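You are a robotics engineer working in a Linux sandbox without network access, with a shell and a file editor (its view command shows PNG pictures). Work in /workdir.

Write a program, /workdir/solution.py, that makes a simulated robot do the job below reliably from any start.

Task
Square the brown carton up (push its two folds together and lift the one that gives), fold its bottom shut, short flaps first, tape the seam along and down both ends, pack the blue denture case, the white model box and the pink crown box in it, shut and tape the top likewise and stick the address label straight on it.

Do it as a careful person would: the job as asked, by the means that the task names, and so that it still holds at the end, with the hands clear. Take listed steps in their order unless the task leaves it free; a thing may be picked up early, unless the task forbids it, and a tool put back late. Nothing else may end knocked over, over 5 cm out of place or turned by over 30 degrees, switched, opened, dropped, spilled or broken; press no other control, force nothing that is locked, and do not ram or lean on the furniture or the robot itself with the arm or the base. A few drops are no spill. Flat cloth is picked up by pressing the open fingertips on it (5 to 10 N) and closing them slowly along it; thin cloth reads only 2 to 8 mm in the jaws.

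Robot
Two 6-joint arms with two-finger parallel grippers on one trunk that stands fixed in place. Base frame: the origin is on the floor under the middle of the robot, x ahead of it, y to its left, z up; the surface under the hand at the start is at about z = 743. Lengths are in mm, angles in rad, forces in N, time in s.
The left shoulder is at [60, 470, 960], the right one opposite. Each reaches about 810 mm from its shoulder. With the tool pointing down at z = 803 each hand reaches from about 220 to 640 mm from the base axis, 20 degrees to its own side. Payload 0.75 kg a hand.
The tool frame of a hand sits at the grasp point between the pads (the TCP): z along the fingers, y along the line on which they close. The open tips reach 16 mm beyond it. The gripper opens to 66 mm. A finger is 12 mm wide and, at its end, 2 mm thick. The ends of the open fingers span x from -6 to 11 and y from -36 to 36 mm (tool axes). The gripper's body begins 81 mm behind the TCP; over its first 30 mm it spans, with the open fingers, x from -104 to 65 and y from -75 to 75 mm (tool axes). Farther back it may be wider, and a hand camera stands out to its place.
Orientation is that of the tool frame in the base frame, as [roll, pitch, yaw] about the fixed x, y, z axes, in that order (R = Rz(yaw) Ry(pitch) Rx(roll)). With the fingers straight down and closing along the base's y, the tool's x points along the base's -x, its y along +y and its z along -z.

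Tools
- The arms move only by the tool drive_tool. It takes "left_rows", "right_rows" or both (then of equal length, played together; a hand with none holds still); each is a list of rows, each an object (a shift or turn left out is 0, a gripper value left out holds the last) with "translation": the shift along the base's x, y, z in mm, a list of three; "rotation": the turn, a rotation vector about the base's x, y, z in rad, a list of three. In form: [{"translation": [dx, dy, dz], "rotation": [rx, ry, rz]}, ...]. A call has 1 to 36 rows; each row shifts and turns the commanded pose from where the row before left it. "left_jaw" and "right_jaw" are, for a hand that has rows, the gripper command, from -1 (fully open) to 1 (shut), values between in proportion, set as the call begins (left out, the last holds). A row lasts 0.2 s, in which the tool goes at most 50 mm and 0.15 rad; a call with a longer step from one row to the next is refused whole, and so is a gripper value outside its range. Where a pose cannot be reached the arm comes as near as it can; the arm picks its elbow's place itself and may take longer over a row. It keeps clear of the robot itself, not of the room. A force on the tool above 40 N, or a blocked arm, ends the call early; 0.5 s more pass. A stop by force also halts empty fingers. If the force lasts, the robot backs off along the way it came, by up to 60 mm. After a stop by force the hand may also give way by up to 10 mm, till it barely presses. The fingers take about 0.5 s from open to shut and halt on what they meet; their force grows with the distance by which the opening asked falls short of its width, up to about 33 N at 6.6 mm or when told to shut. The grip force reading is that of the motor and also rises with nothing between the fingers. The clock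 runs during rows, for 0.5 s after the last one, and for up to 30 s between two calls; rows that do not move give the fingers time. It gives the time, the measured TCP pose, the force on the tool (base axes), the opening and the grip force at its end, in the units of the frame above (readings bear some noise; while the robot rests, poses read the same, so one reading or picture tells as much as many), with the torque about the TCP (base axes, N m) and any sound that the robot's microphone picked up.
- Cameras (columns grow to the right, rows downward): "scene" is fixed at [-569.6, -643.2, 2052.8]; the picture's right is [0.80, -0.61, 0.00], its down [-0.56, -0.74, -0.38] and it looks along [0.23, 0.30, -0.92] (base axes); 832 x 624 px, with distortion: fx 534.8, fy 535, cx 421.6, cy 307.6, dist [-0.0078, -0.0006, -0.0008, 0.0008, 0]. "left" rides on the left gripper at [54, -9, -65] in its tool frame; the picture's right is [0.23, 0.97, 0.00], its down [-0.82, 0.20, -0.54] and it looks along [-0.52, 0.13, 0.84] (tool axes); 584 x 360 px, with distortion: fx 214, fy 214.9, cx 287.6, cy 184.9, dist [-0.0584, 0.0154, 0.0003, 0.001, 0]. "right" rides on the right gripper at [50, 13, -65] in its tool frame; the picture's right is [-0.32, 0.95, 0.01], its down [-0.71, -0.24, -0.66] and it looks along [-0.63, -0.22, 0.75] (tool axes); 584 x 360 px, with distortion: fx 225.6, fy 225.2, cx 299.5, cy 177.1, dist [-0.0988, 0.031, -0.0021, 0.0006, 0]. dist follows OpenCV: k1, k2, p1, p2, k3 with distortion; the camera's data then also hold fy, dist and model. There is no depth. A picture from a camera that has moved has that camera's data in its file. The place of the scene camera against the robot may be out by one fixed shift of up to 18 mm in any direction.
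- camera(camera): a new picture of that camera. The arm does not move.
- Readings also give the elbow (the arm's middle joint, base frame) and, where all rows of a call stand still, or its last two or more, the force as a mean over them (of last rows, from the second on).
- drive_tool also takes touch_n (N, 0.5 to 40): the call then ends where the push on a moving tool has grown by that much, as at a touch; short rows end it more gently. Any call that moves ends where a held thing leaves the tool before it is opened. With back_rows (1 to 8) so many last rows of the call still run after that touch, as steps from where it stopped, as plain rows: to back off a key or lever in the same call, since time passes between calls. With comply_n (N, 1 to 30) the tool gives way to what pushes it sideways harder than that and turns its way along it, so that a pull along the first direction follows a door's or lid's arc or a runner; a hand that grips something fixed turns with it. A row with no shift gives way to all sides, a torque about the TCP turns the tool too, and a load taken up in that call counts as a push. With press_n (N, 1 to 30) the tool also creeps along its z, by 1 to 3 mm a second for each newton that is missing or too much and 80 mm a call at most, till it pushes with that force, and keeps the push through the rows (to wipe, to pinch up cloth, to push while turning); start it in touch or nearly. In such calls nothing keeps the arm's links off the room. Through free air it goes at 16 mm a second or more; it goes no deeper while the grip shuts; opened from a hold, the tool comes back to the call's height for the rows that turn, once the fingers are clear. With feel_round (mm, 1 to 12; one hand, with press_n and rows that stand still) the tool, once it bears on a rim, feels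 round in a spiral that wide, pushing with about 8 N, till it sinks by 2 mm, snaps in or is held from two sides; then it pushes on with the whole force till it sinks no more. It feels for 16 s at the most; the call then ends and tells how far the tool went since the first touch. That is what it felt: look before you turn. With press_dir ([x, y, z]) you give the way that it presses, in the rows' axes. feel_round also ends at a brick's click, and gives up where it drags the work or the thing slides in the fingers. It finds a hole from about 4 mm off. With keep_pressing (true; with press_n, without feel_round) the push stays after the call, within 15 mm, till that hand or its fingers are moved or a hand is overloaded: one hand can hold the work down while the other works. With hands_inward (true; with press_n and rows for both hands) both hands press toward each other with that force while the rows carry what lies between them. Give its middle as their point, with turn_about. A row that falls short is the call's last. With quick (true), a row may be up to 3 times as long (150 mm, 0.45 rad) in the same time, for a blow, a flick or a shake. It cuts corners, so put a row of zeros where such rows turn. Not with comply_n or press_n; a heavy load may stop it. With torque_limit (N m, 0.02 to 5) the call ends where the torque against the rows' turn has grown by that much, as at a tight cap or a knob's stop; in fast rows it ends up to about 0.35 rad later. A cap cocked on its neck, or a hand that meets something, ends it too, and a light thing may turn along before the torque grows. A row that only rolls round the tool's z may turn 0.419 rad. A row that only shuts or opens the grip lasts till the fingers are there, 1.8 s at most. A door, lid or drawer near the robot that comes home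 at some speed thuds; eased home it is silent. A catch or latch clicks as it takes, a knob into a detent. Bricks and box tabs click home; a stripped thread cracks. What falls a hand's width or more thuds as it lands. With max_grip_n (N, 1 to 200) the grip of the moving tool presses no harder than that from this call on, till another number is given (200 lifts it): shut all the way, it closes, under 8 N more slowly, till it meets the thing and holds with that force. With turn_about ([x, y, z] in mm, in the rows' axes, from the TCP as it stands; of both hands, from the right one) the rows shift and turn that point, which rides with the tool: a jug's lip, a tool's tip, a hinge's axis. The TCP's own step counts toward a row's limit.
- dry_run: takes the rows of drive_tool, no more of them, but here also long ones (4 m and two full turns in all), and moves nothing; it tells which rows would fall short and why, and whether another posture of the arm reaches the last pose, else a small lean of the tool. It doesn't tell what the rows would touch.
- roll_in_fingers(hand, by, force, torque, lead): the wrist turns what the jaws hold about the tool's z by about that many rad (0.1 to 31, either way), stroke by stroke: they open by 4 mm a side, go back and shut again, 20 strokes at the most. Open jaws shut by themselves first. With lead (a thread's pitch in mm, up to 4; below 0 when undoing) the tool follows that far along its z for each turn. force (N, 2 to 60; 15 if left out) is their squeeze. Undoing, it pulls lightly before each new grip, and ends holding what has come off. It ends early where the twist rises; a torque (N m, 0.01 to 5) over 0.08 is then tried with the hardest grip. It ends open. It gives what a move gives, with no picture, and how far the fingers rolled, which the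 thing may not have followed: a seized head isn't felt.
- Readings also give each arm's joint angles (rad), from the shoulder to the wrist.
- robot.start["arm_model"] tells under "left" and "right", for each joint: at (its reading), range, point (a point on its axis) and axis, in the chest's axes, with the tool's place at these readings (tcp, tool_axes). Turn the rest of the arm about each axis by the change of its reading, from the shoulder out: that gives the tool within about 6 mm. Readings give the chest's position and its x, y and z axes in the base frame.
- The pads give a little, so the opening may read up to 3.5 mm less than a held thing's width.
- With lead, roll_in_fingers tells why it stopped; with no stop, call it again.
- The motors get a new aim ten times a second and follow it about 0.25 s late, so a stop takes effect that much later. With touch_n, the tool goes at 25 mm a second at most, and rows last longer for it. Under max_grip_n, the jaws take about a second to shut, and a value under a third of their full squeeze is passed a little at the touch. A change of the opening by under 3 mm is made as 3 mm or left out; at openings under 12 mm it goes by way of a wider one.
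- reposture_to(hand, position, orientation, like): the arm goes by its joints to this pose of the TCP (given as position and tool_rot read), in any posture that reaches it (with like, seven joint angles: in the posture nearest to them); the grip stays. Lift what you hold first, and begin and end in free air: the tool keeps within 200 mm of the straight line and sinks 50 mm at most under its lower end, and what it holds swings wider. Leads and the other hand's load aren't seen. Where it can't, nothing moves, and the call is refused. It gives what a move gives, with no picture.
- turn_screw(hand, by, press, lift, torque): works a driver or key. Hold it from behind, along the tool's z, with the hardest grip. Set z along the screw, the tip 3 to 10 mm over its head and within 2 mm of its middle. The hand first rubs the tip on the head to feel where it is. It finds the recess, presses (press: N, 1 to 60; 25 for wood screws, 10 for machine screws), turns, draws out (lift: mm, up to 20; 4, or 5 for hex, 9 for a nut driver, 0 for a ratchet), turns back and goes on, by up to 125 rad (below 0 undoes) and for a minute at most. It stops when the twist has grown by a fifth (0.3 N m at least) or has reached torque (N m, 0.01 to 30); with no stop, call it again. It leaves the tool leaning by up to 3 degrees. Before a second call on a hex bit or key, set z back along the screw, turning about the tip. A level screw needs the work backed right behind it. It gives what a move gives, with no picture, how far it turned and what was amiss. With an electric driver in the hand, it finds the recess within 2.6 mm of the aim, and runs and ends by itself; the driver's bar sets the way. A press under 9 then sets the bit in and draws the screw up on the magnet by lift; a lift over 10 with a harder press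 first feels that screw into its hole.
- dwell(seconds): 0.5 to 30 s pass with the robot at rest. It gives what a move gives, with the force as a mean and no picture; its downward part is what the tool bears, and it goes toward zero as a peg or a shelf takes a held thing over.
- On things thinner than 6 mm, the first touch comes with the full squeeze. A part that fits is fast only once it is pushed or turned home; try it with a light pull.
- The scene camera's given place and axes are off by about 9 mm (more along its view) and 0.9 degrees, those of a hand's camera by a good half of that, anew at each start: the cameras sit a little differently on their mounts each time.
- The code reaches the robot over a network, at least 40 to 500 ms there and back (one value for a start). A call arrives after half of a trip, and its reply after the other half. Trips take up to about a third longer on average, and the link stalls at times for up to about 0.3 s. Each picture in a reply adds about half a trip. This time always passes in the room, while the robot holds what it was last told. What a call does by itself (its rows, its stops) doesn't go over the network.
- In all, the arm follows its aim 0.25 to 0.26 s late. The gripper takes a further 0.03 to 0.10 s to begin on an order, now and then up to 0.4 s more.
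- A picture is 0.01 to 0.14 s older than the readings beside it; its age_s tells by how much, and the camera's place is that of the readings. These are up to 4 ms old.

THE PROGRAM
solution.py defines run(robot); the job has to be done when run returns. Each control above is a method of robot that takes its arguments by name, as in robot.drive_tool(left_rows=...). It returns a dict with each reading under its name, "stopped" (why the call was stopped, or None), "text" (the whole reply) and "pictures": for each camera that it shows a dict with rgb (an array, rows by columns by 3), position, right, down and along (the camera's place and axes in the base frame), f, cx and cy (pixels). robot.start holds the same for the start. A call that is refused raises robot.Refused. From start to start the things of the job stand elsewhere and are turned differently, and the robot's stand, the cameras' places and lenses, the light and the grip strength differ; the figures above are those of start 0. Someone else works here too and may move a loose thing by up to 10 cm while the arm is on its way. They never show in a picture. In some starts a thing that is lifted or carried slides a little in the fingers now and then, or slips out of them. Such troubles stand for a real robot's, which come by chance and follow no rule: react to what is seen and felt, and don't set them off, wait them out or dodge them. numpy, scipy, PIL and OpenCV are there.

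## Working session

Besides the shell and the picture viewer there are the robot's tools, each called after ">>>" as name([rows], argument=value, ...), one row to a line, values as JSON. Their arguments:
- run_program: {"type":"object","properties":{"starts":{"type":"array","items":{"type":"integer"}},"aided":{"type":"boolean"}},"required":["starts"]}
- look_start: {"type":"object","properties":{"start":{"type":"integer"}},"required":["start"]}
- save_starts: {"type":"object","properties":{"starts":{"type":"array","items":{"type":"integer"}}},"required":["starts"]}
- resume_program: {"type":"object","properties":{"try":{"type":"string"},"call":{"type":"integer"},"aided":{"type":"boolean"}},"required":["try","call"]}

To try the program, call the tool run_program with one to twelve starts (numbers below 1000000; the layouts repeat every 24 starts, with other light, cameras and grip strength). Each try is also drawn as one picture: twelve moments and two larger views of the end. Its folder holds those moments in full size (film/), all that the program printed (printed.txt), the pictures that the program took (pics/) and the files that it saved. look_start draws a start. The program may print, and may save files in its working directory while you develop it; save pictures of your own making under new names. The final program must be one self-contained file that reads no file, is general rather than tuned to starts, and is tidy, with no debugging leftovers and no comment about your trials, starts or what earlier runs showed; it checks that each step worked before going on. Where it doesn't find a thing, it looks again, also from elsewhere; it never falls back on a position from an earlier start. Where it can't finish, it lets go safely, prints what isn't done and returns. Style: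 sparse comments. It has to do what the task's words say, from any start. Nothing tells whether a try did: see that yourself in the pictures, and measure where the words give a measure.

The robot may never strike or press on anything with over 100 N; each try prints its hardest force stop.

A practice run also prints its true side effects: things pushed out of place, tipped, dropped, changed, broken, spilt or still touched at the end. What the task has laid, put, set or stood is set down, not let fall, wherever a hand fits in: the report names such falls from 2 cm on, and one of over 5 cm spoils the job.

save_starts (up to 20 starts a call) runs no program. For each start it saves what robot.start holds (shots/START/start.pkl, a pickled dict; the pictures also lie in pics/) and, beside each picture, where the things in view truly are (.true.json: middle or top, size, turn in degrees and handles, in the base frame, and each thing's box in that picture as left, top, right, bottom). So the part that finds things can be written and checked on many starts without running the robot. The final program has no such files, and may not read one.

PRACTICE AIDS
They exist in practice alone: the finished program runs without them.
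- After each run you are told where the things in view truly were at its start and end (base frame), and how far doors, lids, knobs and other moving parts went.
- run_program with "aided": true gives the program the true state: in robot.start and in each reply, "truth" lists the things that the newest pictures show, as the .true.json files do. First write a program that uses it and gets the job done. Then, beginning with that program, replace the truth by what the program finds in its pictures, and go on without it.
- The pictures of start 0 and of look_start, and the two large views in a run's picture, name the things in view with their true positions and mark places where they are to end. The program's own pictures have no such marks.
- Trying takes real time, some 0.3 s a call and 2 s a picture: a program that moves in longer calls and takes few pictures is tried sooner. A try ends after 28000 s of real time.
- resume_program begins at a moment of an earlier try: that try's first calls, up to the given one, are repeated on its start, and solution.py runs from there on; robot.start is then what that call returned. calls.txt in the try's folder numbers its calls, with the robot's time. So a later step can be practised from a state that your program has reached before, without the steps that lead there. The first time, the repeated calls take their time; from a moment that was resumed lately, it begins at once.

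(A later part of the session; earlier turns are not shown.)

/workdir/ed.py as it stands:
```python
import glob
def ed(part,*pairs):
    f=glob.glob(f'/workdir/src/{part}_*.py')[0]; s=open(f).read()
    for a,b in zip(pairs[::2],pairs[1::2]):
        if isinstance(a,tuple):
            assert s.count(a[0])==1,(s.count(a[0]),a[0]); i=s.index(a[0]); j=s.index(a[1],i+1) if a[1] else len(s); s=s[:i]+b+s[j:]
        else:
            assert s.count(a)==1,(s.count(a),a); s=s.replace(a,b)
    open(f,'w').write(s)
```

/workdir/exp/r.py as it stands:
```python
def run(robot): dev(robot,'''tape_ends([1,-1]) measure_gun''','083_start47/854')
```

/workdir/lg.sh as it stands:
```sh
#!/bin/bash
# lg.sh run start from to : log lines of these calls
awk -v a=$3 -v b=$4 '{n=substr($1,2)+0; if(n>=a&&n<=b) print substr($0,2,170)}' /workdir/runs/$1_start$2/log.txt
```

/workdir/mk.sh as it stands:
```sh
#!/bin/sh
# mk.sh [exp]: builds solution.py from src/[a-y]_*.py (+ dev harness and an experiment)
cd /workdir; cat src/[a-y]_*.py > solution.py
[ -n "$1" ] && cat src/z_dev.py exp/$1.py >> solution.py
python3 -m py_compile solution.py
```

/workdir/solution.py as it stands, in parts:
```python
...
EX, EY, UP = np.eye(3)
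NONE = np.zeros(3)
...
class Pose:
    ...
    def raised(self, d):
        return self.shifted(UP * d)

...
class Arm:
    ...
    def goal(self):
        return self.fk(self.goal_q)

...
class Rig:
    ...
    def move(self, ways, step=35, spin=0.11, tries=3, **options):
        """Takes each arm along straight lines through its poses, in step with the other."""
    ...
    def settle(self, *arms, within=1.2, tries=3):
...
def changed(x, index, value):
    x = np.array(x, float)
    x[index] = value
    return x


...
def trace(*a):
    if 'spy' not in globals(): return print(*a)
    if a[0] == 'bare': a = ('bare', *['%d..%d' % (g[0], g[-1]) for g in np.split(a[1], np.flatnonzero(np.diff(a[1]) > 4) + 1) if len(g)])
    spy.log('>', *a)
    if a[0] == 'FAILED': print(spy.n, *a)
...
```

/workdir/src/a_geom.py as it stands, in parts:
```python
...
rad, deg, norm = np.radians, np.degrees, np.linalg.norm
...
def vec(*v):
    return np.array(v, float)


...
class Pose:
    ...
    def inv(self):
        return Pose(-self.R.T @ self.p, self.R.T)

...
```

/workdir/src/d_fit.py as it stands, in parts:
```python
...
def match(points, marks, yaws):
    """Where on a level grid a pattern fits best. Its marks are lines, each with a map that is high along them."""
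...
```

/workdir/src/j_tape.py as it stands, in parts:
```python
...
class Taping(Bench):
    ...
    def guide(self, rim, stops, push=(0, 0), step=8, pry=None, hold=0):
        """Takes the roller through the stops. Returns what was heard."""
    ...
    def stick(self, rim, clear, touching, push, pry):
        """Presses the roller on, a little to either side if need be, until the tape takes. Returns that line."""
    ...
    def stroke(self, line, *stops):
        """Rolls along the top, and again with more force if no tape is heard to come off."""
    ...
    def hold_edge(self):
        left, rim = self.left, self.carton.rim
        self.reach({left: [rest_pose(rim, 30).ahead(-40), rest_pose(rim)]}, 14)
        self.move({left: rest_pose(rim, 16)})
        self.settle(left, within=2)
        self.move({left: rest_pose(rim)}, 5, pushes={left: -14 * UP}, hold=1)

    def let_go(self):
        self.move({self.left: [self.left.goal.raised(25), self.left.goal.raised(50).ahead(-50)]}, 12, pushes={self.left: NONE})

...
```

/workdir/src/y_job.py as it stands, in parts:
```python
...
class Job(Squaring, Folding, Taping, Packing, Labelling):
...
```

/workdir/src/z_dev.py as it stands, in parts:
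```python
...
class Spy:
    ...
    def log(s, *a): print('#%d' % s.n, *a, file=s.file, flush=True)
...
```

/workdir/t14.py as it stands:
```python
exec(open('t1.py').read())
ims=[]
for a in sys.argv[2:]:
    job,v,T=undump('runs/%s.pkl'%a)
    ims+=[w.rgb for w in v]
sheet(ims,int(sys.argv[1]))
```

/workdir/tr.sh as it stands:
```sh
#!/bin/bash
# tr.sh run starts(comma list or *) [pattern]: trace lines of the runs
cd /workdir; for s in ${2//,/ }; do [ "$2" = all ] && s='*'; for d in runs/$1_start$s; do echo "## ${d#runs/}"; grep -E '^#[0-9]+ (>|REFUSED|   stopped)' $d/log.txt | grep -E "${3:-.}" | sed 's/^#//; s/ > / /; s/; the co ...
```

```bash
cd /workdir; ./tr.sh 085 47 | cut -c1-150
```

```text
## 085_start47
858 see tape 612 -290 764 51 0 0 0.60 [([586.0, -332.0, 764.0], 50.0)]
861 see tape 613 -289 763 51 0 0 0.60 [([586.0, -332.0, 764.0], 50.0)]
869 range 1 112 40
876 held [  1.  -0.  -1. 125.  -1.   1.] 0.76 true swing 125 pry -1 h [ 2. -3. 12.]
883 c 398 -119 736 -91 -1 86 89 44 43 0.81 C=[466, -123, 782] y-92 t90 ft=42 kb=90 kt=44 lb=89 lt=86 lw=88 rt=87
889 roller [ 22  35 -30] aim 0 model -1 true y -5 tilt 91 w 21.9 swing 125 pry -0 h [ 1. -3. 11.] 
890 roller [ 22  12 -30] aim 0 model -1 true y -6 tilt 91 w 21.9 swing 126 pry -0 h [ 1. -4. 12.] rip
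890 stick (22, 12, -30) 1 0
891 roller [ 22  12 -30] aim 0 model -0 true y -1 tilt 91 w 21.9 swing 125 pry 0 h [ 1. -3. 12.] 
892 roller [114  12 -18] aim 0 model -7 true y -6 tilt 92 w 21.9 swing 125 pry -0 h [ 1. -3. 12.] rip, rip, rip
893 roller [132   6 -82] aim 0 model -1 true y -2 tilt 91 w 21.9 swing 125 pry -1 h [ 3. -2.  9.] 
894 roller [128 -24 -82] aim -5 model -8 true y -5 tilt 91 w 21.9 swing 124 pry -2 h [ 4. -2.  9.] 
897 roller [114 -24 -82] aim -5 model -2 true y 12 tilt 93 w 23.0 swing 121 pry -6 h [ 3. -2.  9.] rip
897 wall -24 -1 heard: rip
898 roller [114 -55 -77] aim -5 model 0 true y 16 tilt 92 w 23.0 swing 121 pry -7 h [ 3. -1.  8.] rip, snap, rip
899 roller [215  70 -30] aim 0 model -1 true y 14 tilt 89 w 23.0 swing 121 pry -6 h [ 2. -3. 11.] snap
906 c 397 -119 736 -91 -1 90 90 90 90 0.69 C=[466, -122, 782] y-92 t90 fb=90 ft=90 kb=90 kt=90 lb=89 lt=90 lw=88
909 bare -132..-112 -96..-4 112..144
909 range -1 126 11
916 held [  1.  -1.  -2. 121.  -6.  -2.] 0.73 true swing 122 pry -6 h [-0. -3. 13.]
925 held [  1.  -0.  -3. 130.  -2.   0.] 0.68 true swing 130 pry -2 h [ 1. -3. 13.]
932 c 397 -119 736 -91 -1 90 90 90 90 0.73 C=[466, -122, 782] y-92 t90 fb=90 ft=90 kb=90 kt=90 lb=89 lt=90 lw=88
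937 roller [-138  -10  -15] aim 0 model -1 true y -4 tilt 91 w 22.1 swing 130 pry -2 h [-1. -3. 14.] 
938 roller [-132  -43   -6] aim 0 model 0 true y -2 tilt 90 w 22.1 swing 129 pry -3 h [ 0. -2. 14.] 
940 roller [-114  -43   -5] aim 0 model 6 true y -2 tilt 92 w 23.7 swing 132 pry 7 h [ 4. -2. 20.] rip, snap, rip
940 stick (-114, -43, -5) 1 0
941 roller [-114   -9  -14] aim 0 model -1 true y -18 tilt 97 w 24.8 swing 133 pry 10 h [ 5. -2. 19.] snap, rip
941 up heard: snap, rip
942 roller [-92  24 -16] aim 0 model -1 true y -17 tilt 93 w 21.9 swing 132 pry -0 h [ 7. -3. 20.] 
945 roller [-90  12 -16] aim 0 model 7 true y -10 tilt 92 w 21.9 swing 133 pry -0 h [ 7. -3. 19.] snap, rip
946 roller [ 56  12 -16] aim 0 model 3 true y -7 tilt 90 w 21.9 swing 131 pry 1 h [ 8. -3. 19.] rip, rip, rip, rip
947 roller [180  70 -30] aim 0 model 2 true y -1 tilt 90 w 21.9 swing 130 pry -1 h [ 9. -2. 17.] rip, snap
948 == tape_ends([1,-1]) cpu 5
955 held [ -8.  -0.  -2. 130.  -1.   1.] 0.74 true swing 130 pry -1 h [ 7. -2. 20.]
956 == measure_gun cpu 5
```

```bash
cd /workdir && cat > t18.py <<'E'
import re,glob,collections,sys
C=collections.Counter()
for d in sorted(sum((glob.glob('runs/%s_*'%r) for r in sys.argv[1:]),[])):
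    heard={}; prev=None
    for l in open(d+'/log.txt'):
        m=re.match(r'#(\d+)    heard: (.*)',l)
        if m: heard[m[1]]=m[2]
        m=re.match(r'#(\d+) guide:\d+ R tip (-?\d+),\S+ lag \S+ push (-?\d+),-?0,(-?\d+)',l)
        if m and (int(m[3]) or int(m[4])):
            k=(int(m[3]),int(m[4])); 
            if k==(0,-9): side='L' if int(m[2])<0 else 'R'
            if k[1]==-9: k+=(side,)
            if k==(5,0): k+=('low' if int(m[2])<-112 else 'up',)
            C[str(k),heard.get(m[1],'')]+=1
for k in sorted(C): print(k,C[k])
E
python3 t18.py 082 083 | grep -v "\-1[02]"
```

```text
('(-5, 0)', '') 6
('(-5, 0)', 'rip') 43
('(-5, 0)', 'snap, rip') 4
('(-6, 0)', '') 3
('(-6, 0)', 'rip') 24
('(-6, 0)', 'rip, rip') 2
('(-6, 0)', 'rip, rip, snap, rip') 1
('(-6, 0)', 'rip, snap, rip') 19
('(0, -7)', '') 2
('(0, -7)', 'rip') 47
('(0, -8)', '') 1
('(0, -8)', 'rip') 1
("(0, -9, 'L')", '') 19
("(0, -9, 'L')", 'rip') 41
("(0, -9, 'L')", 'snap, rip') 15
("(0, -9, 'R')", '') 42
("(0, -9, 'R')", 'rip') 7
("(1, -9, 'L')", 'rip, rip, rip') 4
("(1, -9, 'L')", 'rip, rip, rip, rip') 35
("(1, -9, 'L')", 'rip, rip, rip, rip, rip') 18
("(1, -9, 'L')", 'snap') 15
("(1, -9, 'L')", 'snap, rip') 2
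("(1, -9, 'L')", 'snap, rip, rip, rip, rip, rip') 1
("(1, -9, 'R')", 'rip, rip') 23
("(1, -9, 'R')", 'rip, rip, rip') 26
("(5, 0, 'low')", '') 21
("(5, 0, 'low')", 'rip') 82
("(5, 0, 'low')", 'rip, rip') 13
("(5, 0, 'up')", '') 8
("(5, 0, 'up')", 'rip') 1
("(5, 0, 'up')", 'rip, rip') 19
("(5, 0, 'up')", 'snap, rip') 1
("(5, 0, 'up')", 'snap, rip, snap, rip') 7
("(5, 0, 'up')", 'snap, rip, snap, rip, rip') 1
('(6, 0)', '') 9
('(6, 0)', 'rip') 1
```

```bash
cd /workdir
python3 - <<'E'
from ed import ed
ed('j',("    def stick(self","    def hold_flaps"),'''    def stroke(self, rim, start, *stops):
        """Rolls along the top, and again to either side of that line until tape is heard to come off all the way."""
        for y, force in zip(ASIDE, (8, 9, 10, 12, 12)):
            line = rim @ Pose(EY * y)
            self.guide(line, [changed(start, 1, 26)], step=14)
            self.settle(self.right, within=2)
            if 'rip' in self.guide(line, [start], (0, -force), 6, hold=4):
                if unbroken(self.guide(line, stops, (1, -force - 1), 6)):
                    return line
            trace('stroke again')
            self.move({self.right: self.right.goal.raised(25)}, 10, pushes={self.right: NONE})

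    def climb(self, rim):
        """Rolls up the left end, and down and up to either side of that line until tape is heard to come off all the way."""
        self.guide(rim, [(-132, -43, -6)])
        self.settle(self.right, within=2)
        for y in ASIDE:
            line = rim @ Pose(EY * y)
            begun = 'rip' in self.guide(line, [(-114, -43, -5)], (5, 0), 6, 9.5, 4)
            line = line @ Pose(EY * DRIFT)
            if unbroken(self.guide(line, [(-114, -9, -14)], (5, 0), 5, 11.5, 1)) and begun:
                break
            trace('climb again')
        else:
            line = rim
        self.guide(line, [(-124, -2, -16), (-114, 22, -16)], step=12, pry=1)
        return line

''',"""        if line := self.stick(rim, (22, 35, -30), (22, 12, -30), (0, -7), -1):
            self.stroke(line, (22, 12, -30), (50, 12, -18), (114, 12, -18))
""","""        if line := self.stroke(rim, (22, 12, -30), (50, 12, -18), (114, 12, -18)):
""","line = line @ Pose(-5 * EY)","line = line @ Pose(-EY * DRIFT)",
("        over = [(-100, 50","        self.let_go()\n\n    def bare_spots"),"""        self.guide(rim, [(-100, 50, -28), (-138, 20, -25), (-138, -10, -15)], step=25)
        self.stroke(self.climb(rim @ Pose(EY * DRIFT)), (-90, 12, -16), (56, 12, -16))
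        self.guide(rim, [(60, 60, -30), (180, 70, -30)], step=20)
""","""SHOWN = 60, 85, -20
""","""def unbroken(heard):
    return heard.count('rip') > 1 and 'snap' not in heard


SHOWN = 60, 85, -20
DRIFT = 5  # pressing on an end wall swings the gun sideways in the fingers
ASIDE = 0, 10, -10, 19, -19
""")
E
sed -n '/def stroke/,/def bare_spots/p' src/j_tape.py | grep -n "def \|let_go"; sed -i 's/^ASIDE = 0, 10, -10, 19, -19/ASIDE = 0, 10, -10, 19, -19/' src/j_tape.py
cat go.sh; ./go.sh "tape_ends([1]) swing_gun(126,138) locate_carton __setattr__('z',globals().update(ASIDE=(-17,0,10,-10))) tape_left __setattr__('z',trace('bare',job.bare_spots())) measure_gun" 083_start47/854; tail -3 solution.py
```

```text
1:    def stroke(self, rim, start, *stops):
13:    def climb(self, rim):
29:    def hold_flaps(self):
37:    def hold_edge(self):
44:    def let_go(self):
47:    def tape_right(self):
65:        self.let_go()
67:    def tape_left(self):
74:        self.let_go()
76:    def bare_spots(self):
#!/bin/sh
# go.sh 'steps' [state] : builds a dev solution
cd /workdir; ( [ -f exp/more.py ] && cat exp/more.py; echo "def run(robot): dev(robot,'''$1''','$2')" ) > exp/r.py; ./mk.sh r
    c, h = job.right.pose.inv() @ vec(*t['centre']), job.right.pose.inv() @ vec(*t['handles'][0]); d = c - h
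    return 'true swing %.0f pry %.0f h %s' % (deg(np.arctan2(d[2], -d[0])), deg(np.arcsin(d[1] / norm(d)) - np.arctan2(17, 93)), h.round())
def run(robot): dev(robot,'''tape_ends([1]) swing_gun(126,138) locate_carton __setattr__('z',globals().update(ASIDE=(-17,0,10,-10))) tape_left __setattr__('z',trace('bare',job.bare_spots())) measure_gun''','083_start47/854')
```

>>> resume_program(try="083_start47", call=854, aided=true)

```text
start 47: the program crashed; ended at 1740 s after 37 calls; force stops 0; side effects: wj carton back top is still touched; wj carton front top is still touched; wj gun is still touched; picture: runs/086_start47/film.png
truly, at the start (base frame, mm): brown carton middle [443.0, -69.0, 736.0], turned -93.0 degrees; blue denture case middle [424.0, 167.0, 755.0], turned 91.0 degrees; brown carton inside top [403.0, -67.0, 808.0], turned -93.0 degrees; white model box middle [335.0, 161.0, 757.0], turned -89.0 degrees; pink crown box middle [551.0, 152.0, 747.0], turned -74.0 degrees; address label middle [633.0, 154.0, 810.0], turned -87.0 degrees; new pink lower denture middle [464.0, 368.0, 744.0], turned -130.0 degrees; brown carton left bottom flap middle [367.0, -34.0, 743.0], turned to 0.0 degrees (shut 90.0, open 0.0); brown carton front bottom flap middle [362.0, -64.0, 736.0], turned to 0.0 degrees (shut 90.0, open 0.0); brown carton left wall middle [445.0, -39.0, 743.0], turned to 2.0 degrees (shut 90.0, open 0.0); brown carton back bottom flap middle [354.0, -204.0, 745.0], turned to 0.0 degrees (shut 90.0, open 0.0); brass thumb nut middle [536.0, 462.0, 849.0], turned -86.0 degrees; label feeder middle [659.0, 155.0, 772.0], turned -87.0 degrees; brown carton left top flap middle [522.0, -43.0, 743.0], turned to 0.0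 degrees (shut 90.0, open 0.0); brown carton back wall middle [435.0, -209.0, 745.0], turned to 178.0 degrees (shut 90.0, open 0.0); blue upper cast middle [479.0, 507.0, 827.0], turned -86.0 degrees
truly, at the end (base frame, mm): brown carton middle [466.0, -123.0, 782.0], turned -92.0 degrees; address label middle [633.0, 154.0, 810.0], turned -87.0 degrees; brown carton left top flap middle [397.0, -55.0, 824.0], turned to 90.0 degrees (shut 90.0, open 0.0); brown carton left wall middle [397.0, -20.0, 782.0], turned to 89.0 degrees (shut 90.0, open 0.0); brown carton front top flap middle [430.0, -121.0, 828.0], turned to 90.3 degrees (shut 90.0, open 0.0); brown carton back top flap middle [358.0, -121.0, 828.0], turned to 90.2 degrees (shut 90.0, open 0.0); brown carton back wall middle [322.0, -120.0, 782.0], turned to 91.0 degrees (shut 90.0, open 0.0); red tape gun middle [391.0, -170.0, 1002.0], turned 90.0 degrees; brown carton right top flap middle [391.0, -187.0, 824.0], turned to 90.0 degrees (shut 90.0, open 0.0); brown carton right wall middle [391.0, -223.0, 782.0], turned to 89.0 degrees (shut 90.0, open 0.0); label feeder middle [659.0, 155.0, 772.0], turned -87.0 degrees; blue felt cone middle [405.0, -466.0, 750.0], turned 149.0 degrees; new pink lower denture middle [464.0, 368.0, 744.0], turned -130.0 degrees; white felt cone middle [435.0, -533.0, 758.0], turned 151.0 degrees
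truly, parts that move: brown carton left bottom flap turns from 90 (shut) to 0 (open) degrees: 0 at the start, 0 to 0 on the way, 0 at the end; brown carton front bottom flap turns from 90 (shut) to 0 (open) degrees: 0 at the start, 0 to 90 on the way, 90 at the end; brown carton left wall turns from 90 (shut) to 0 (open) degrees: 2 at the start, 2 to 89 on the way, 89 at the end; brown carton back bottom flap turns from 90 (shut) to 0 (open) degrees: 0 at the start, 0 to 0 on the way, 0 at the end; brown carton left top flap turns from 90 (shut) to 0 (open) degrees: 0 at the start, 0 to 90 on the way, 90 at the end; brown carton back wall turns from 90 (shut) to 0 (open) degrees: 178 at the start, 91 to 178 on the way, 91 at the end; brown carton back top flap turns from 90 (shut) to 0 (open) degrees: 44.6 at the start, 44.6 to 90.2 on the way, 90.2 at the end; brown carton right top flap turns from 90 (shut) to 0 (open) degrees: 87.1 at the start, 87.1 to 90 on the way, 90 at the end
Traceback (most recent call last):
  File "solution.py", line 2491, in run
    def run(robot): dev(robot,'''tape_ends([1]) swing_gun(126,138) locate_carton __setattr__('z',globals().update(ASIDE=(-17,0,10,-10))) tape_left __setattr__('z',trace('bare',job.bare_spots())) measure_gun''','083_start47/854')
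                    ~~~^^^^^^^^^^^^^^^^^^^^^^^^^^^^^^^^^^^^^^^^^^^^^^^^^^^^^^^^^^^^^^^^^^^^^^^^^^^^^^^^^^^^^^^^^^^^^^^^^^^^^^^^^^^^^^^^^^^^^^^^^^^^^^^^^^^^^^^^^^^^^^^^^^^^^^^^^^^^^^^^^^^^^^^^^^^^^^^^^^^^^^^^^^^^^^^^^^^^^^^^^^^^^
  File "solution.py", line 2482, in dev
    try: eval('job.' + step + '()' * ('(' not in step))
         ~~~~^^^^^^^^^^^^^^^^^^^^^^^^^^^^^^^^^^^^^^^^^^
  File "<string>", line 1, in <module>
  File "solution.py", line 1935, in tape_ends
    (self.tape_right if end > 0 else self.tape_left)()
    ~~~~~~~~~~~~~~~~~~~~~~~~~~~~~~~~~~~~~~~~~~~~~~~~^^
  File "solution.py", line 1886, in tape_right
    if line := self.stroke(rim, (22, 12, -30), (50, 12, -18), (114, 12, -18)):
               ~~~~~~~~~~~^^^^^^^^^^^^^^^^^^^^^^^^^^^^^^^^^^^^^^^^^^^^^^^^^^^
  File "solution.py", line 1839, in stroke
    self.guide(line, [changed(start, 1, 26)], step=14)
    ~~~~~~~~~~^^^^^^^^^^^^^^^^^^^^^^^^^^^^^^^^^^^^^^^^
  File "solution.py", line 2469, in guide
    if g and w and stops[-1] != SHOWN:
                   ^^^^^^^^^^^^^^^^^^
ValueError: The truth value of an array with more than one element is ambiguous. Use a.any() or a.all()
```

```bash
cd /workdir; ./tr.sh 086 47 | grep -v " c \| see " | cut -c1-130
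```

```text
## 086_start47
871 range 1 112 40
878 held [  1.  -0.  -2. 123.  -1.   1.] 0.79 true swing 124 pry -1 h [ 1. -3. 12.]
```

```bash
cd /workdir && sed -i 's/stops\[-1\] != SHOWN/stops[-1] is not SHOWN/' src/z_dev.py solution.py
```

```text
(no output)
```

>>> resume_program(try="083_start47", call=854, aided=true)

```text
start 47: the program ran to its end; ended at 1941 s after 133 calls; force stops 0; side effects: wj gun is still touched; picture: runs/087_start47/film.png
truly, at the start (base frame, mm): brown carton middle [443.0, -69.0, 736.0], turned -93.0 degrees; blue denture case middle [424.0, 167.0, 755.0], turned 91.0 degrees; brown carton inside top [403.0, -67.0, 808.0], turned -93.0 degrees; white model box middle [335.0, 161.0, 757.0], turned -89.0 degrees; pink crown box middle [551.0, 152.0, 747.0], turned -74.0 degrees; address label middle [633.0, 154.0, 810.0], turned -87.0 degrees; new pink lower denture middle [464.0, 368.0, 744.0], turned -130.0 degrees; brown carton left bottom flap middle [367.0, -34.0, 743.0], turned to 0.0 degrees (shut 90.0, open 0.0); brown carton front bottom flap middle [362.0, -64.0, 736.0], turned to 0.0 degrees (shut 90.0, open 0.0); brown carton left wall middle [445.0, -39.0, 743.0], turned to 2.0 degrees (shut 90.0, open 0.0); brown carton back bottom flap middle [354.0, -204.0, 745.0], turned to 0.0 degrees (shut 90.0, open 0.0); brass thumb nut middle [536.0, 462.0, 849.0], turned -86.0 degrees; label feeder middle [659.0, 155.0, 772.0], turned -87.0 degrees; brown carton left top flap middle [522.0, -43.0, 743.0], turned to 0.0 degrees (shut 90.0, open 0.0); brown carton back wall middle [435.0, -209.0, 745.0], turned to 178.0 degrees (shut 90.0, open 0.0); blue upper cast middle [479.0, 507.0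, 827.0], turned -86.0 degrees
truly, at the end (base frame, mm): brown carton middle [465.0, -123.0, 782.0], turned -92.0 degrees; address label middle [633.0, 154.0, 810.0], turned -87.0 degrees; red tape gun middle [394.0, -185.0, 1062.0], turned 91.0 degrees; brown carton right top flap middle [391.0, -188.0, 824.0], turned to 90.0 degrees (shut 90.0, open 0.0); brown carton back top flap middle [357.0, -122.0, 828.0], turned to 90.3 degrees (shut 90.0, open 0.0); brown carton front top flap middle [430.0, -122.0, 828.0], turned to 90.3 degrees (shut 90.0, open 0.0); brown carton left top flap middle [396.0, -56.0, 824.0], turned to 90.0 degrees (shut 90.0, open 0.0); brown carton back wall middle [322.0, -121.0, 782.0], turned to 91.0 degrees (shut 90.0, open 0.0); brown carton right wall middle [390.0, -224.0, 782.0], turned to 89.0 degrees (shut 90.0, open 0.0); brown carton left wall middle [396.0, -20.0, 782.0], turned to 89.0 degrees (shut 90.0, open 0.0)
truly, parts that move: brown carton left bottom flap turns from 90 (shut) to 0 (open) degrees: 0 at the start, 0 to 0 on the way, 0 at the end; brown carton front bottom flap turns from 90 (shut) to 0 (open) degrees: 0 at the start, 0 to 90 on the way, 90 at the end; brown carton left wall turns from 90 (shut) to 0 (open) degrees: 2 at the start, 2 to 89 on the way, 89 at the end; brown carton back bottom flap turns from 90 (shut) to 0 (open) degrees: 0 at the start, 0 to 0 on the way, 0 at the end; brown carton left top flap turns from 90 (shut) to 0 (open) degrees: 0 at the start, 0 to 90 on the way, 90 at the end; brown carton back wall turns from 90 (shut) to 0 (open) degrees: 178 at the start, 91 to 178 on the way, 91 at the end; brown carton back top flap turns from 90 (shut) to 0 (open) degrees: 44.6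 at the start, 44.6 to 90.3 on the way, 90.3 at the end; brown carton right top flap turns from 90 (shut) to 0 (open) degrees: 87.1 at the start, 87.1 to 90 on the way, 90 at the end
```

```bash
cd /workdir; ./tr.sh 087 47 | grep -v " c \| see " | cut -c1-130
```

```text
## 087_start47
872 range 1 112 40
879 held [  1.  -0.  -3. 126.  -1.   1.] 0.73 true swing 127 pry -1 h [ 0. -3. 13.]
894 roller [ 22  26 -30] aim 0 model -3 true y -6 tilt 91 w 21.9 swing 127 pry -0 h [ 0. -3. 13.] 
897 roller [ 22  12 -30] aim 0 model 3 true y 2 tilt 91 w 21.9 swing 127 pry -0 h [ 0. -3. 12.] rip
898 roller [114  12 -18] aim 0 model -6 true y -5 tilt 92 w 21.9 swing 127 pry 0 h [ 1. -3. 13.] rip, rip
899 roller [132   6 -82] aim 0 model -0 true y 0 tilt 91 w 21.9 swing 126 pry -2 h [ 1. -1. 10.] 
900 roller [128 -24 -82] aim -5 model -4 true y -5 tilt 90 w 21.9 swing 126 pry -2 h [ 2. -1. 10.] 
902 roller [114 -24 -82] aim -5 model -3 true y 13 tilt 93 w 23.0 swing 122 pry -6 h [ 1. -1. 10.] rip
902 wall -24 -2 heard: rip
903 roller [114 -55 -77] aim -5 model -2 true y 12 tilt 92 w 23.0 swing 122 pry -6 h [ 2. -2.  9.] rip, snap, rip
904 roller [215  70 -30] aim 0 model -1 true y 12 tilt 90 w 23.0 swing 123 pry -6 h [ 1. -3. 12.] snap
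914 bare -132..-112 -96..16 112..144
914 == tape_ends([1]) cpu 3
921 held [  1.  -1.  -4. 123.  -6.  -1.] 0.71 true swing 124 pry -5 h [-2. -4. 14.]
930 held [  1.   0.  -6. 130.  -2.   0.] 0.7 true swing 131 pry -3 h [-1. -3. 15.]
931 == swing_gun(126,138) cpu 4
937 == locate_carton cpu 4
937 == __setattr__('z',globals().update(ASIDE=(-17,0,10,-10))) cpu 4
942 roller [-138  -10  -15] aim 0 model 2 true y -1 tilt 90 w 22.1 swing 131 pry -3 h [-2. -3. 15.] 
943 roller [-132  -43   -6] aim 5 model 6 true y 3 tilt 90 w 22.1 swing 131 pry -3 h [-2. -3. 17.] 
945 roller [-114  -43   -5] aim -12 model -10 true y -9 tilt 90 w 23.5 swing 130 pry 7 h [-1. -2. 18.] rip
946 roller [-114   -9  -14] aim -7 model -8 true y -19 tilt 96 w 24.8 swing 133 pry 10 h [ 1. -3. 18.] 
946 climb again
947 roller [-114  -43   -5] aim 5 model 11 true y -0 tilt 95 w 25.1 swing 133 pry 10 h [ 1. -3. 18.] 
948 roller [-114   -9  -14] aim 10 model 9 true y -1 tilt 96 w 25.3 swing 132 pry 10 h [ 1. -3. 18.] snap, rip, snap, rip, rip
948 climb again
949 roller [-114  -43   -5] aim 15 model 22 true y 11 tilt 95 w 25.3 swing 133 pry 10 h [ 1. -3. 18.] rip
950 roller [-114   -9  -14] aim 20 model 20 true y 8 tilt 97 w 25.3 swing 133 pry 10 h [ 2. -3. 18.] rip, snap, rip, snap, rip, ri
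950 climb again
951 roller [-114  -43   -5] aim -5 model 2 true y -9 tilt 95 w 25.3 swing 133 pry 10 h [ 1. -2. 18.] rip
952 roller [-114   -9  -14] aim -0 model -1 true y -12 tilt 97 w 25.3 swing 133 pry 10 h [ 1. -3. 18.] 
952 climb again
953 roller [-114   22  -16] aim 5 model 4 true y -20 tilt 94 w 21.9 swing 135 pry 0 h [ 3. -4. 18.] 
954 roller [-90  26 -16] aim -12 model -10 true y -32 tilt 94 w 21.9 swing 135 pry -0 h [ 3. -3. 18.] 
958 roller [-90  12 -16] aim -12 model -5 true y -32 tilt 94 w 21.9 swing 136 pry -0 h [ 4. -2. 17.] 
958 stroke again
960 roller [-90  26 -16] aim 5 model 6 true y -19 tilt 94 w 21.9 swing 135 pry 0 h [ 3. -3. 18.] 
964 roller [-90  12 -16] aim 5 model 12 true y -20 tilt 95 w 21.9 swing 137 pry -1 h [ 4. -3. 17.] 
964 stroke again
966 roller [-90  26 -16] aim 15 model 14 true y -13 tilt 96 w 21.9 swing 136 pry -0 h [ 4. -3. 17.] 
967 roller [-90  12 -16] aim 15 model 23 true y -10 tilt 95 w 21.9 swing 137 pry -0 h [ 4. -3. 17.] rip
968 roller [ 56  12 -16] aim 15 model 17 true y -7 tilt 94 w 21.9 swing 136 pry 2 h [ 5. -3. 17.] rip, rip, rip, rip
969 roller [180  70 -30] aim 0 model 2 true y -15 tilt 93 w 21.9 swing 134 pry -1 h [ 5. -3. 15.] rip, snap
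970 == tape_left cpu 5
979 bare 112..144
979 == __setattr__('z',trace('bare',job.bare_spots())) cpu 5
986 held [ -4.  -0.  -3. 134.  -1.   1.] 0.72 true swing 134 pry -1 h [ 4. -3. 17.]
987 == measure_gun cpu 6
```

```bash
cd /workdir && mkdir -p exp && cat > exp/more.py <<'E'
def trial(s):
    rim = s.carton.rim
    s.hold_edge()
    s.guide(rim, [(-100, 50, -28), (-138, 20, -25), (-138, -10, -15)], step=25)
    def where():
        g = spy.now['red tape gun']; c, h = rim.inv() @ vec(*g['centre']), rim.inv() @ vec(*g['handles'][0]); d = c - h
        a = np.arctan2(d[0], -d[2]) + np.arctan2(17, 93)
        trace('   nose %.0f x %.0f z %.0f low %.0f' % (deg(a), c[0] + 143 * np.sin(a) + 53 * np.cos(a), c[2] - 143 * np.cos(a) + 53 * np.sin(a), g['foot_top_z'][0] - rim.p[2] + 12))
    for name, y, way in (('less', 8, [(-43, -5, 7), (-32, -8, 7), (-20, -11, 7), (-9, -14, 7)]),
                         ('same', 10, [(-43, -5, 9.5), (-32, -8, 10), (-20, -11, 11), (-9, -14, 11.5)]),
                         ('straight', 10, [(-43, -4, 9.5), (-32, -4, 10), (-20, -4, 11), (-9, -4, 11.5)]),
                         ('down', 10, [(-9, -14, 9), (-20, -11, 9.5), (-32, -8, 10), (-45, -5, 11)])):
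        trace(name)
        line = rim @ Pose(EY * y)
        s.guide(line, [(-132, *way[0][:2])]); s.settle(s.right, within=2)
        for k, (z, nose, pry) in enumerate(way):
            s.guide(line, [(-114, z, nose)], (5, 0), 5 + (not k), pry, 4 * (not k)); where()
        s.guide(line, [(-132, z, nose)], pry=1)
        s.guide(line, [(-138, 20, -25), (-100, 60, -28), (-20, 70, -28)], step=25)
        s.guide(rim, [(-100, 50, -28), (-138, 20, -25), (-138, -10, -15)], step=25)
Job.trial = trial
E
./go.sh "trial" 087_start47/937; grep -n "^ *8[0-9]\b" runs/087_start47/calls.txt | head -3; sed -n '936,940p' runs/087_start47/calls.txt | cut -c1-100
```

```text
80:80 133.6 s camera
81:81 136.2 s drive_tool
82:82 137.4 s dwell
936 1834.3 s dwell
937 1834.5 s camera
938 1839.0 s drive_tool
939 1840.1 s drive_tool
940 1841.0 s drive_tool
```

>>> resume_program(try="087_start47", call=937, aided=true)

```text
start 47: the program ran to its end; ended at 1888 s after 28 calls; force stops 0; side effects: wj carton back top is still touched; wj gun is still touched; picture: runs/088_start47/film.png
truly, at the start (base frame, mm): brown carton middle [443.0, -69.0, 736.0], turned -93.0 degrees; blue denture case middle [424.0, 167.0, 755.0], turned 91.0 degrees; brown carton inside top [403.0, -67.0, 808.0], turned -93.0 degrees; white model box middle [335.0, 161.0, 757.0], turned -89.0 degrees; pink crown box middle [551.0, 152.0, 747.0], turned -74.0 degrees; address label middle [633.0, 154.0, 810.0], turned -87.0 degrees; new pink lower denture middle [464.0, 368.0, 744.0], turned -130.0 degrees; brown carton left bottom flap middle [367.0, -34.0, 743.0], turned to 0.0 degrees (shut 90.0, open 0.0); brown carton front bottom flap middle [362.0, -64.0, 736.0],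 turned to 0.0 degrees (shut 90.0, open 0.0); brown carton left wall middle [445.0, -39.0, 743.0], turned to 2.0 degrees (shut 90.0, open 0.0); brown carton back bottom flap middle [354.0, -204.0, 745.0], turned to 0.0 degrees (shut 90.0, open 0.0); brass thumb nut middle [536.0, 462.0, 849.0], turned -86.0 degrees; label feeder middle [659.0, 155.0, 772.0], turned -87.0 degrees; brown carton left top flap middle [522.0, -43.0, 743.0], turned to 0.0 degrees (shut 90.0, open 0.0); brown carton back wall middle [435.0, -209.0, 745.0], turned to 178.0 degrees (shut 90.0, open 0.0); blue upper cast middle [479.0, 507.0, 827.0], turned -86.0 degrees
truly, at the end (base frame, mm): address label middle [633.0, 154.0, 810.0], turned -87.0 degrees; brown carton back top flap middle [357.0, -122.0, 828.0], turned to 90.3 degrees (shut 90.0, open 0.0); brown carton back wall middle [322.0, -121.0, 782.0], turned to 91.0 degrees (shut 90.0, open 0.0); brown carton left top flap middle [396.0, -56.0, 824.0], turned to 89.9 degrees (shut 90.0, open 0.0); brown carton front top flap middle [430.0, -122.0, 828.0], turned to 90.2 degrees (shut 90.0, open 0.0); brown carton right top flap middle [391.0, -188.0, 824.0], turned to 89.9 degrees (shut 90.0, open 0.0); brown carton left wall middle [397.0, -20.0, 782.0], turned to 89.0 degrees (shut 90.0, open 0.0); brown carton right wall middle [390.0, -224.0, 782.0], turned to 89.0 degrees (shut 90.0, open 0.0); red tape gun middle [400.0, 34.0, 932.0], turned 148.0 degrees; blue felt cone middle [405.0, -466.0, 750.0], turned 149.0 degrees; label feeder middle [659.0, 155.0, 772.0], turned -87.0 degrees
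truly, parts that move: brown carton left bottom flap turns from 90 (shut) to 0 (open) degrees: 0 at the start, 0 to 0 on the way, 0 at the end; brown carton front bottom flap turns from 90 (shut) to 0 (open) degrees: 0 at the start, 0 to 90 on the way, 90 at the end; brown carton left wall turns from 90 (shut) to 0 (open) degrees: 2 at the start, 2 to 89 on the way, 89 at the end; brown carton back bottom flap turns from 90 (shut) to 0 (open) degrees: 0 at the start, 0 to 0 on the way, 0 at the end; brown carton left top flap turns from 90 (shut) to 0 (open) degrees: 0 at the start, 0 to 90 on the way, 89.9 at the end; brown carton back wall turns from 90 (shut) to 0 (open) degrees: 178 at the start, 91 to 178 on the way, 91 at the end; brown carton back top flap turns from 90 (shut) to 0 (open) degrees: 44.6 at the start, 44.6 to 90.3 on the way, 90.3 at the end; brown carton right top flap turns from 90 (shut) to 0 (open) degrees: 87.1 at the start, 87.1 to 90 on the way, 89.9 at the end
965 FAILED trial the right arm does not reach [ 395.   16. 1067.] ['trial:2507', 'guide:2467', 'guide:1831', 'move:466']
```

```bash
cd /workdir; ./tr.sh 088 47 | grep -v " c \| see \|\[-138\|\[-20" | cut -c1-130 | sed 's/roller//'
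```

```text
## 088_start47
944 less
945  [-132  -43   -5] aim 8 model 8 true y -1 tilt 92 w 21.9 swing 132 pry -1 h [ 5. -3. 24.] 
947  [-114  -43   -5] aim 8 model 10 true y 1 tilt 92 w 23.0 swing 133 pry 6 h [ 7. -1. 25.] 
947    nose -6 x -113 z -55 low -56
948  [-114  -32   -8] aim 8 model 10 true y 2 tilt 92 w 23.0 swing 133 pry 6 h [ 6. -1. 25.] 
948    nose -7 x -110 z -51 low -51
949  [-114  -20  -11] aim 8 model 10 true y 1 tilt 92 w 23.0 swing 133 pry 6 h [ 6. -2. 24.] 
949    nose -11 x -111 z -38 low -39
950  [-114   -9  -14] aim 8 model 10 true y 1 tilt 92 w 23.0 swing 133 pry 6 h [ 6. -1. 24.] 
950    nose -14 x -112 z -27 low -28
951  [-132   -9  -14] aim 8 model 7 true y -3 tilt 92 w 21.9 swing 132 pry -1 h [ 6. -3. 25.] 
953 same
954  [-132  -43   -5] aim 10 model 9 true y -1 tilt 92 w 21.9 swing 132 pry -1 h [ 6. -3. 26.] 
955  [-114  -43   -5] aim 10 model 13 true y 4 tilt 92 w 23.7 swing 133 pry 7 h [ 8. -1. 28.] rip
955    nose -5 x -111 z -57 low -57
956  [-114  -32   -8] aim 10 model 12 true y -4 tilt 95 w 24.4 swing 134 pry 9 h [ 9. -1. 27.] rip
956    nose -8 x -113 z -52 low -53
957  [-114  -20  -11] aim 10 model 12 true y -8 tilt 96 w 24.6 swing 135 pry 9 h [10. -2. 27.] snap, rip
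957    nose -10 x -113 z -41 low -43
958  [-114   -9  -14] aim 10 model 11 true y -10 tilt 98 w 24.6 swing 135 pry 9 h [ 9. -1. 27.] 
958    nose -13 x -112 z -28 low -31
959  [-132   -9  -14] aim 10 model 9 true y -16 tilt 95 w 21.9 swing 136 pry 0 h [11. -3. 27.] 
961 straight
962  [-132  -43   -4] aim 10 model 9 true y -13 tilt 95 w 21.9 swing 135 pry -1 h [15. -3. 32.] 
963  [-114  -43   -4] aim 10 model 15 true y -8 tilt 95 w 23.7 swing 136 pry 7 h [17. -0. 33.] rip
963    nose -4 x -112 z -66 low -67
964  [-114  -32   -4] aim 10 model 15 true y -11 tilt 96 w 23.9 swing 136 pry 8 h [17.  1. 33.] rip
964    nose -4 x -112 z -55 low -56
965  [-114  -20   -4] aim 10 model 16 true y -14 tilt 98 w 24.6 swing 137 pry 9 h [18.  1. 32.] 
965    nose -5 x -113 z -44 low -44
965 FAILED trial the right arm does not reach [ 395.   16. 1067.] ['trial:2507', 'guide:2467', 'guide:1831', 'move:466']
```

```bash
cd /workdir && rm -f exp/more.py
python3 - <<'E'
from ed import ed
ed('j',("    def climb(self","    def hold_flaps"),'''    def climb(self, rim):
        """Rolls up the left end in the same way, and lifts the roller over the edge. Returns the line that it kept to."""
        for y in ASIDE:
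            line = rim @ Pose(EY * y)
            self.guide(line, [(-132, -43, -6)], pry=min(self.held.x[4], 1))
            self.settle(self.right, within=2)
            if 'rip' in self.guide(line, [(-114, -43, -5)], (5, 0), 6, 9.5, 4):
                line = line @ Pose(EY * DRIFT * 1.6)
                if self.guide(line, [(-114, -5, -14)], (5, 0), 5, 11, 1).endswith(RUNNING):
                    break
            trace('climb again')
        else:
            line = rim
        self.guide(line, [(-124, 0, -16), (-114, 24, -16)], step=12, pry=1)
        return line

''',"""def unbroken(heard):
    return heard.count('rip') > 1 and 'snap' not in heard


""","","ASIDE = 0, 10, -10, 19, -19\n","ASIDE = 0, 10, -10, 19, -19\nRUNNING = 'rip, rip'\n",
"if unbroken(self.guide(line, stops, (1, -force - 1), 6)):","if self.guide(line, stops, (1, -force - 1), 6).endswith(RUNNING):")
E
grep -n "rip" dry*.py | cut -c1-200
```

```text
dry.py:3:def where(): return [f'{f.name}:{f.lineno}' for f in traceback.extract_stack() if f.filename[-12:-3].strip('/') and '/src/' in f.filename and 'b_arm' not in f.filename and 'z_dev' not in f.fi
dry_more.py:9:    r=_p(s,tracks,pushes,gaps,**o); s.heard='rip snap'; names=[f.name for f in traceback.extract_stack()]
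dry_more.py:56:        slant=lambda q:deg(np.arcsin((s.right.fk(q)@HeldGun.grip(changed(HeldGun.x,3,s.sw)).inv()).R[2,2]))
```

```bash
cd /workdir && sed -i "s/s.heard='rip snap'/s.heard='rip, rip'/" dry_more.py && ./lg.sh 083 46 657 700 | cut -c1-120; python3 t14.py 2 083_start46/v651 083_start46/v684 083_start46/v687 083_start46/v710
```

```text
657 guide:1822 R tip -111,-8,219 lag -2,2,4 push 0,0,0 F 11,-5,-10 w22
658 guide:1822 R tip -143,-6,188 lag -1,-0,3 push 0,0,0 F 14,-5,-10 w22
659 stick:1832 R tip -143,-5,193 lag -0,-1,-2 push 0,0,0 F 15,-7,-10 w22
660 stick:1832 R tip -145,-6,193 lag 1,-0,-3 push 0,0,0 F -8,5,1 w22
661 stick:1832 R tip -144,-6,187 lag 0,0,4 push 0,0,0 F -12,6,-0 w22
662 guide:1822 R tip -130,-3,190 lag -0,-3,1 push 5,-0,0 F 2,-3,-8 w23
663 guide:1822 R tip -144,-6,183 lag 1,-0,8 push 0,0,0 F -18,7,1 w22
664 stick:1832 R tip -144,-6,190 lag 0,1,1 push 0,0,0 F -1,0,-8 w22
665    heard: rip
665 guide:1822 R tip -126,-1,198 lag -4,-5,-7 push 6,-0,0 F 5,-4,-9 w24
665 > stick (-114, -43, -5) 1.2 0
666 guide:1822 R tip -94,-5,222 lag 2,-0,2 push 5,-0,0 F -19,5,1 w25
666 > up 
667 guide:1822 R tip -65,-8,256 lag 2,3,1 push 0,0,0 F -11,4,2 w22
668 tape_left:1897 R tip -59,-4,256 lag -4,-1,-0 push 0,0,0 F 10,-5,-10 w22
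669 tape_left:1897 R tip -61,-5,256 lag -2,-1,-0 push 0,0,0 F 10,-4,-9 w22
670 tape_left:1897 R tip -64,-6,256 lag 1,-0,0 push 0,0,0 F 3,-1,-1 w22
671 guide:1822 R tip -70,-11,231 lag 9,5,13 push 0,0,-9 F -4,1,-0 w22
672    heard: snap
672 guide:1822 R tip 84,-7,247 lag 1,2,-3 push 1,-0,-9 F -6,3,6 w25
672 > stroke again
673 guide:1822 R tip -61,-6,275 lag -0,1,3 push 0,0,0 F 9,-4,-10 w22
674 guide:1822 R tip -58,-7,258 lag -4,1,-14 push 0,0,-12 F -3,1,16 w22
675 guide:1822 R tip 82,-10,251 lag 3,4,-6 push 1,-0,-12 F -5,1,12 w23
675 > stroke again
676 guide:1822 R tip -59,-6,275 lag -2,1,3 push 0,0,0 F 10,-4,-10 w22
677    heard: rip
677 guide:1822 R tip -65,-5,241 lag 4,6,4 push 0,0,-10 F -5,0,1 w22
678    heard: rip
678 guide:1822 R tip 84,0,246 lag 0,1,-2 push 1,-0,-10 F -5,2,7 w26
679    heard: snap
679 guide:1822 R tip 266,-7,288 lag -2,2,0 push 0,0,0 F -2,0,-7 w22
680 let_go:1864 L tip -36,-86,85 lag -1,-2,-0 push 0,0,0 F 9,1,-2 w14
681 guide:1822 R tip 106,-6,310 lag -1,-0,4 push 0,0,0 F 5,-3,-11 w22
682 look:1264 L tip -185,-98,271 lag -0,2,-6 push 0,0,0 F 6,1,4 w66
685 look:1264 L tip -90,-208,269 lag 0,0,-4 push 0,0,0 F -9,3,-5 w66
687 > held [-17.   0.  -2. 137.   0.   0.] 0.61 true swing 137 pry -0 h [16. -5. 22.]
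688 guide:1822 R tip 112,-4,328 lag -1,2,3 push 0,0,0 F -1,0,-8 w22
688 > lay 18 [51, 75, 40]
689 lay_gun:1787 R tip 203,70,148 lag -2,-0,0 push 0,0,0 F 0,0,-0 w22
690 lay_gun:1789 R tip 177,73,192 lag -0,0,1 push 0,0,0 F -2,1,-0 w22
691 lay_gun:1789 R tip 168,117,159 lag 2,0,2 push 0,0,0 F 0,1,0 w22
692 lay_gun:1789 R tip 185,132,143 lag 3,1,1 push 0,0,0 F 1,1,0 w22
693 lay_gun:1794 R tip 185,132,85 lag 2,1,4 push 0,0,0 F -3,0,0 w22
694 lay_gun:1794 R tip 205,53,55 lag 0,-2,-4 push 0,0,0 F -1,5,-4 w22
695 lay_gun:1794 R tip 227,-59,-140 lag 2,-3,-1 push 0,0,0 F 2,-7,10 w22
696 lay_gun:1796 R tip 228,-61,-144 lag 0,-2,2 push 0,0,0 F 2,-2,5 w46
697 lay_gun:1797 R tip 228,-60,-91 lag 1,-2,-0 push 0,0,0 F -1,3,-5 w46
698 look:1264 R tip 206,-48,-82 lag 2,-2,-2 push 0,0,0 F -2,-3,-4 w66
699 look:1264 R tip 174,-23,-40 lag 2,0,1 push 0,0,0 F -0,-3,-5 w66
700 look:1264 R tip 205,-7,56 lag 2,1,2 push 0,0,0 F -1,-1,-4 w66
```

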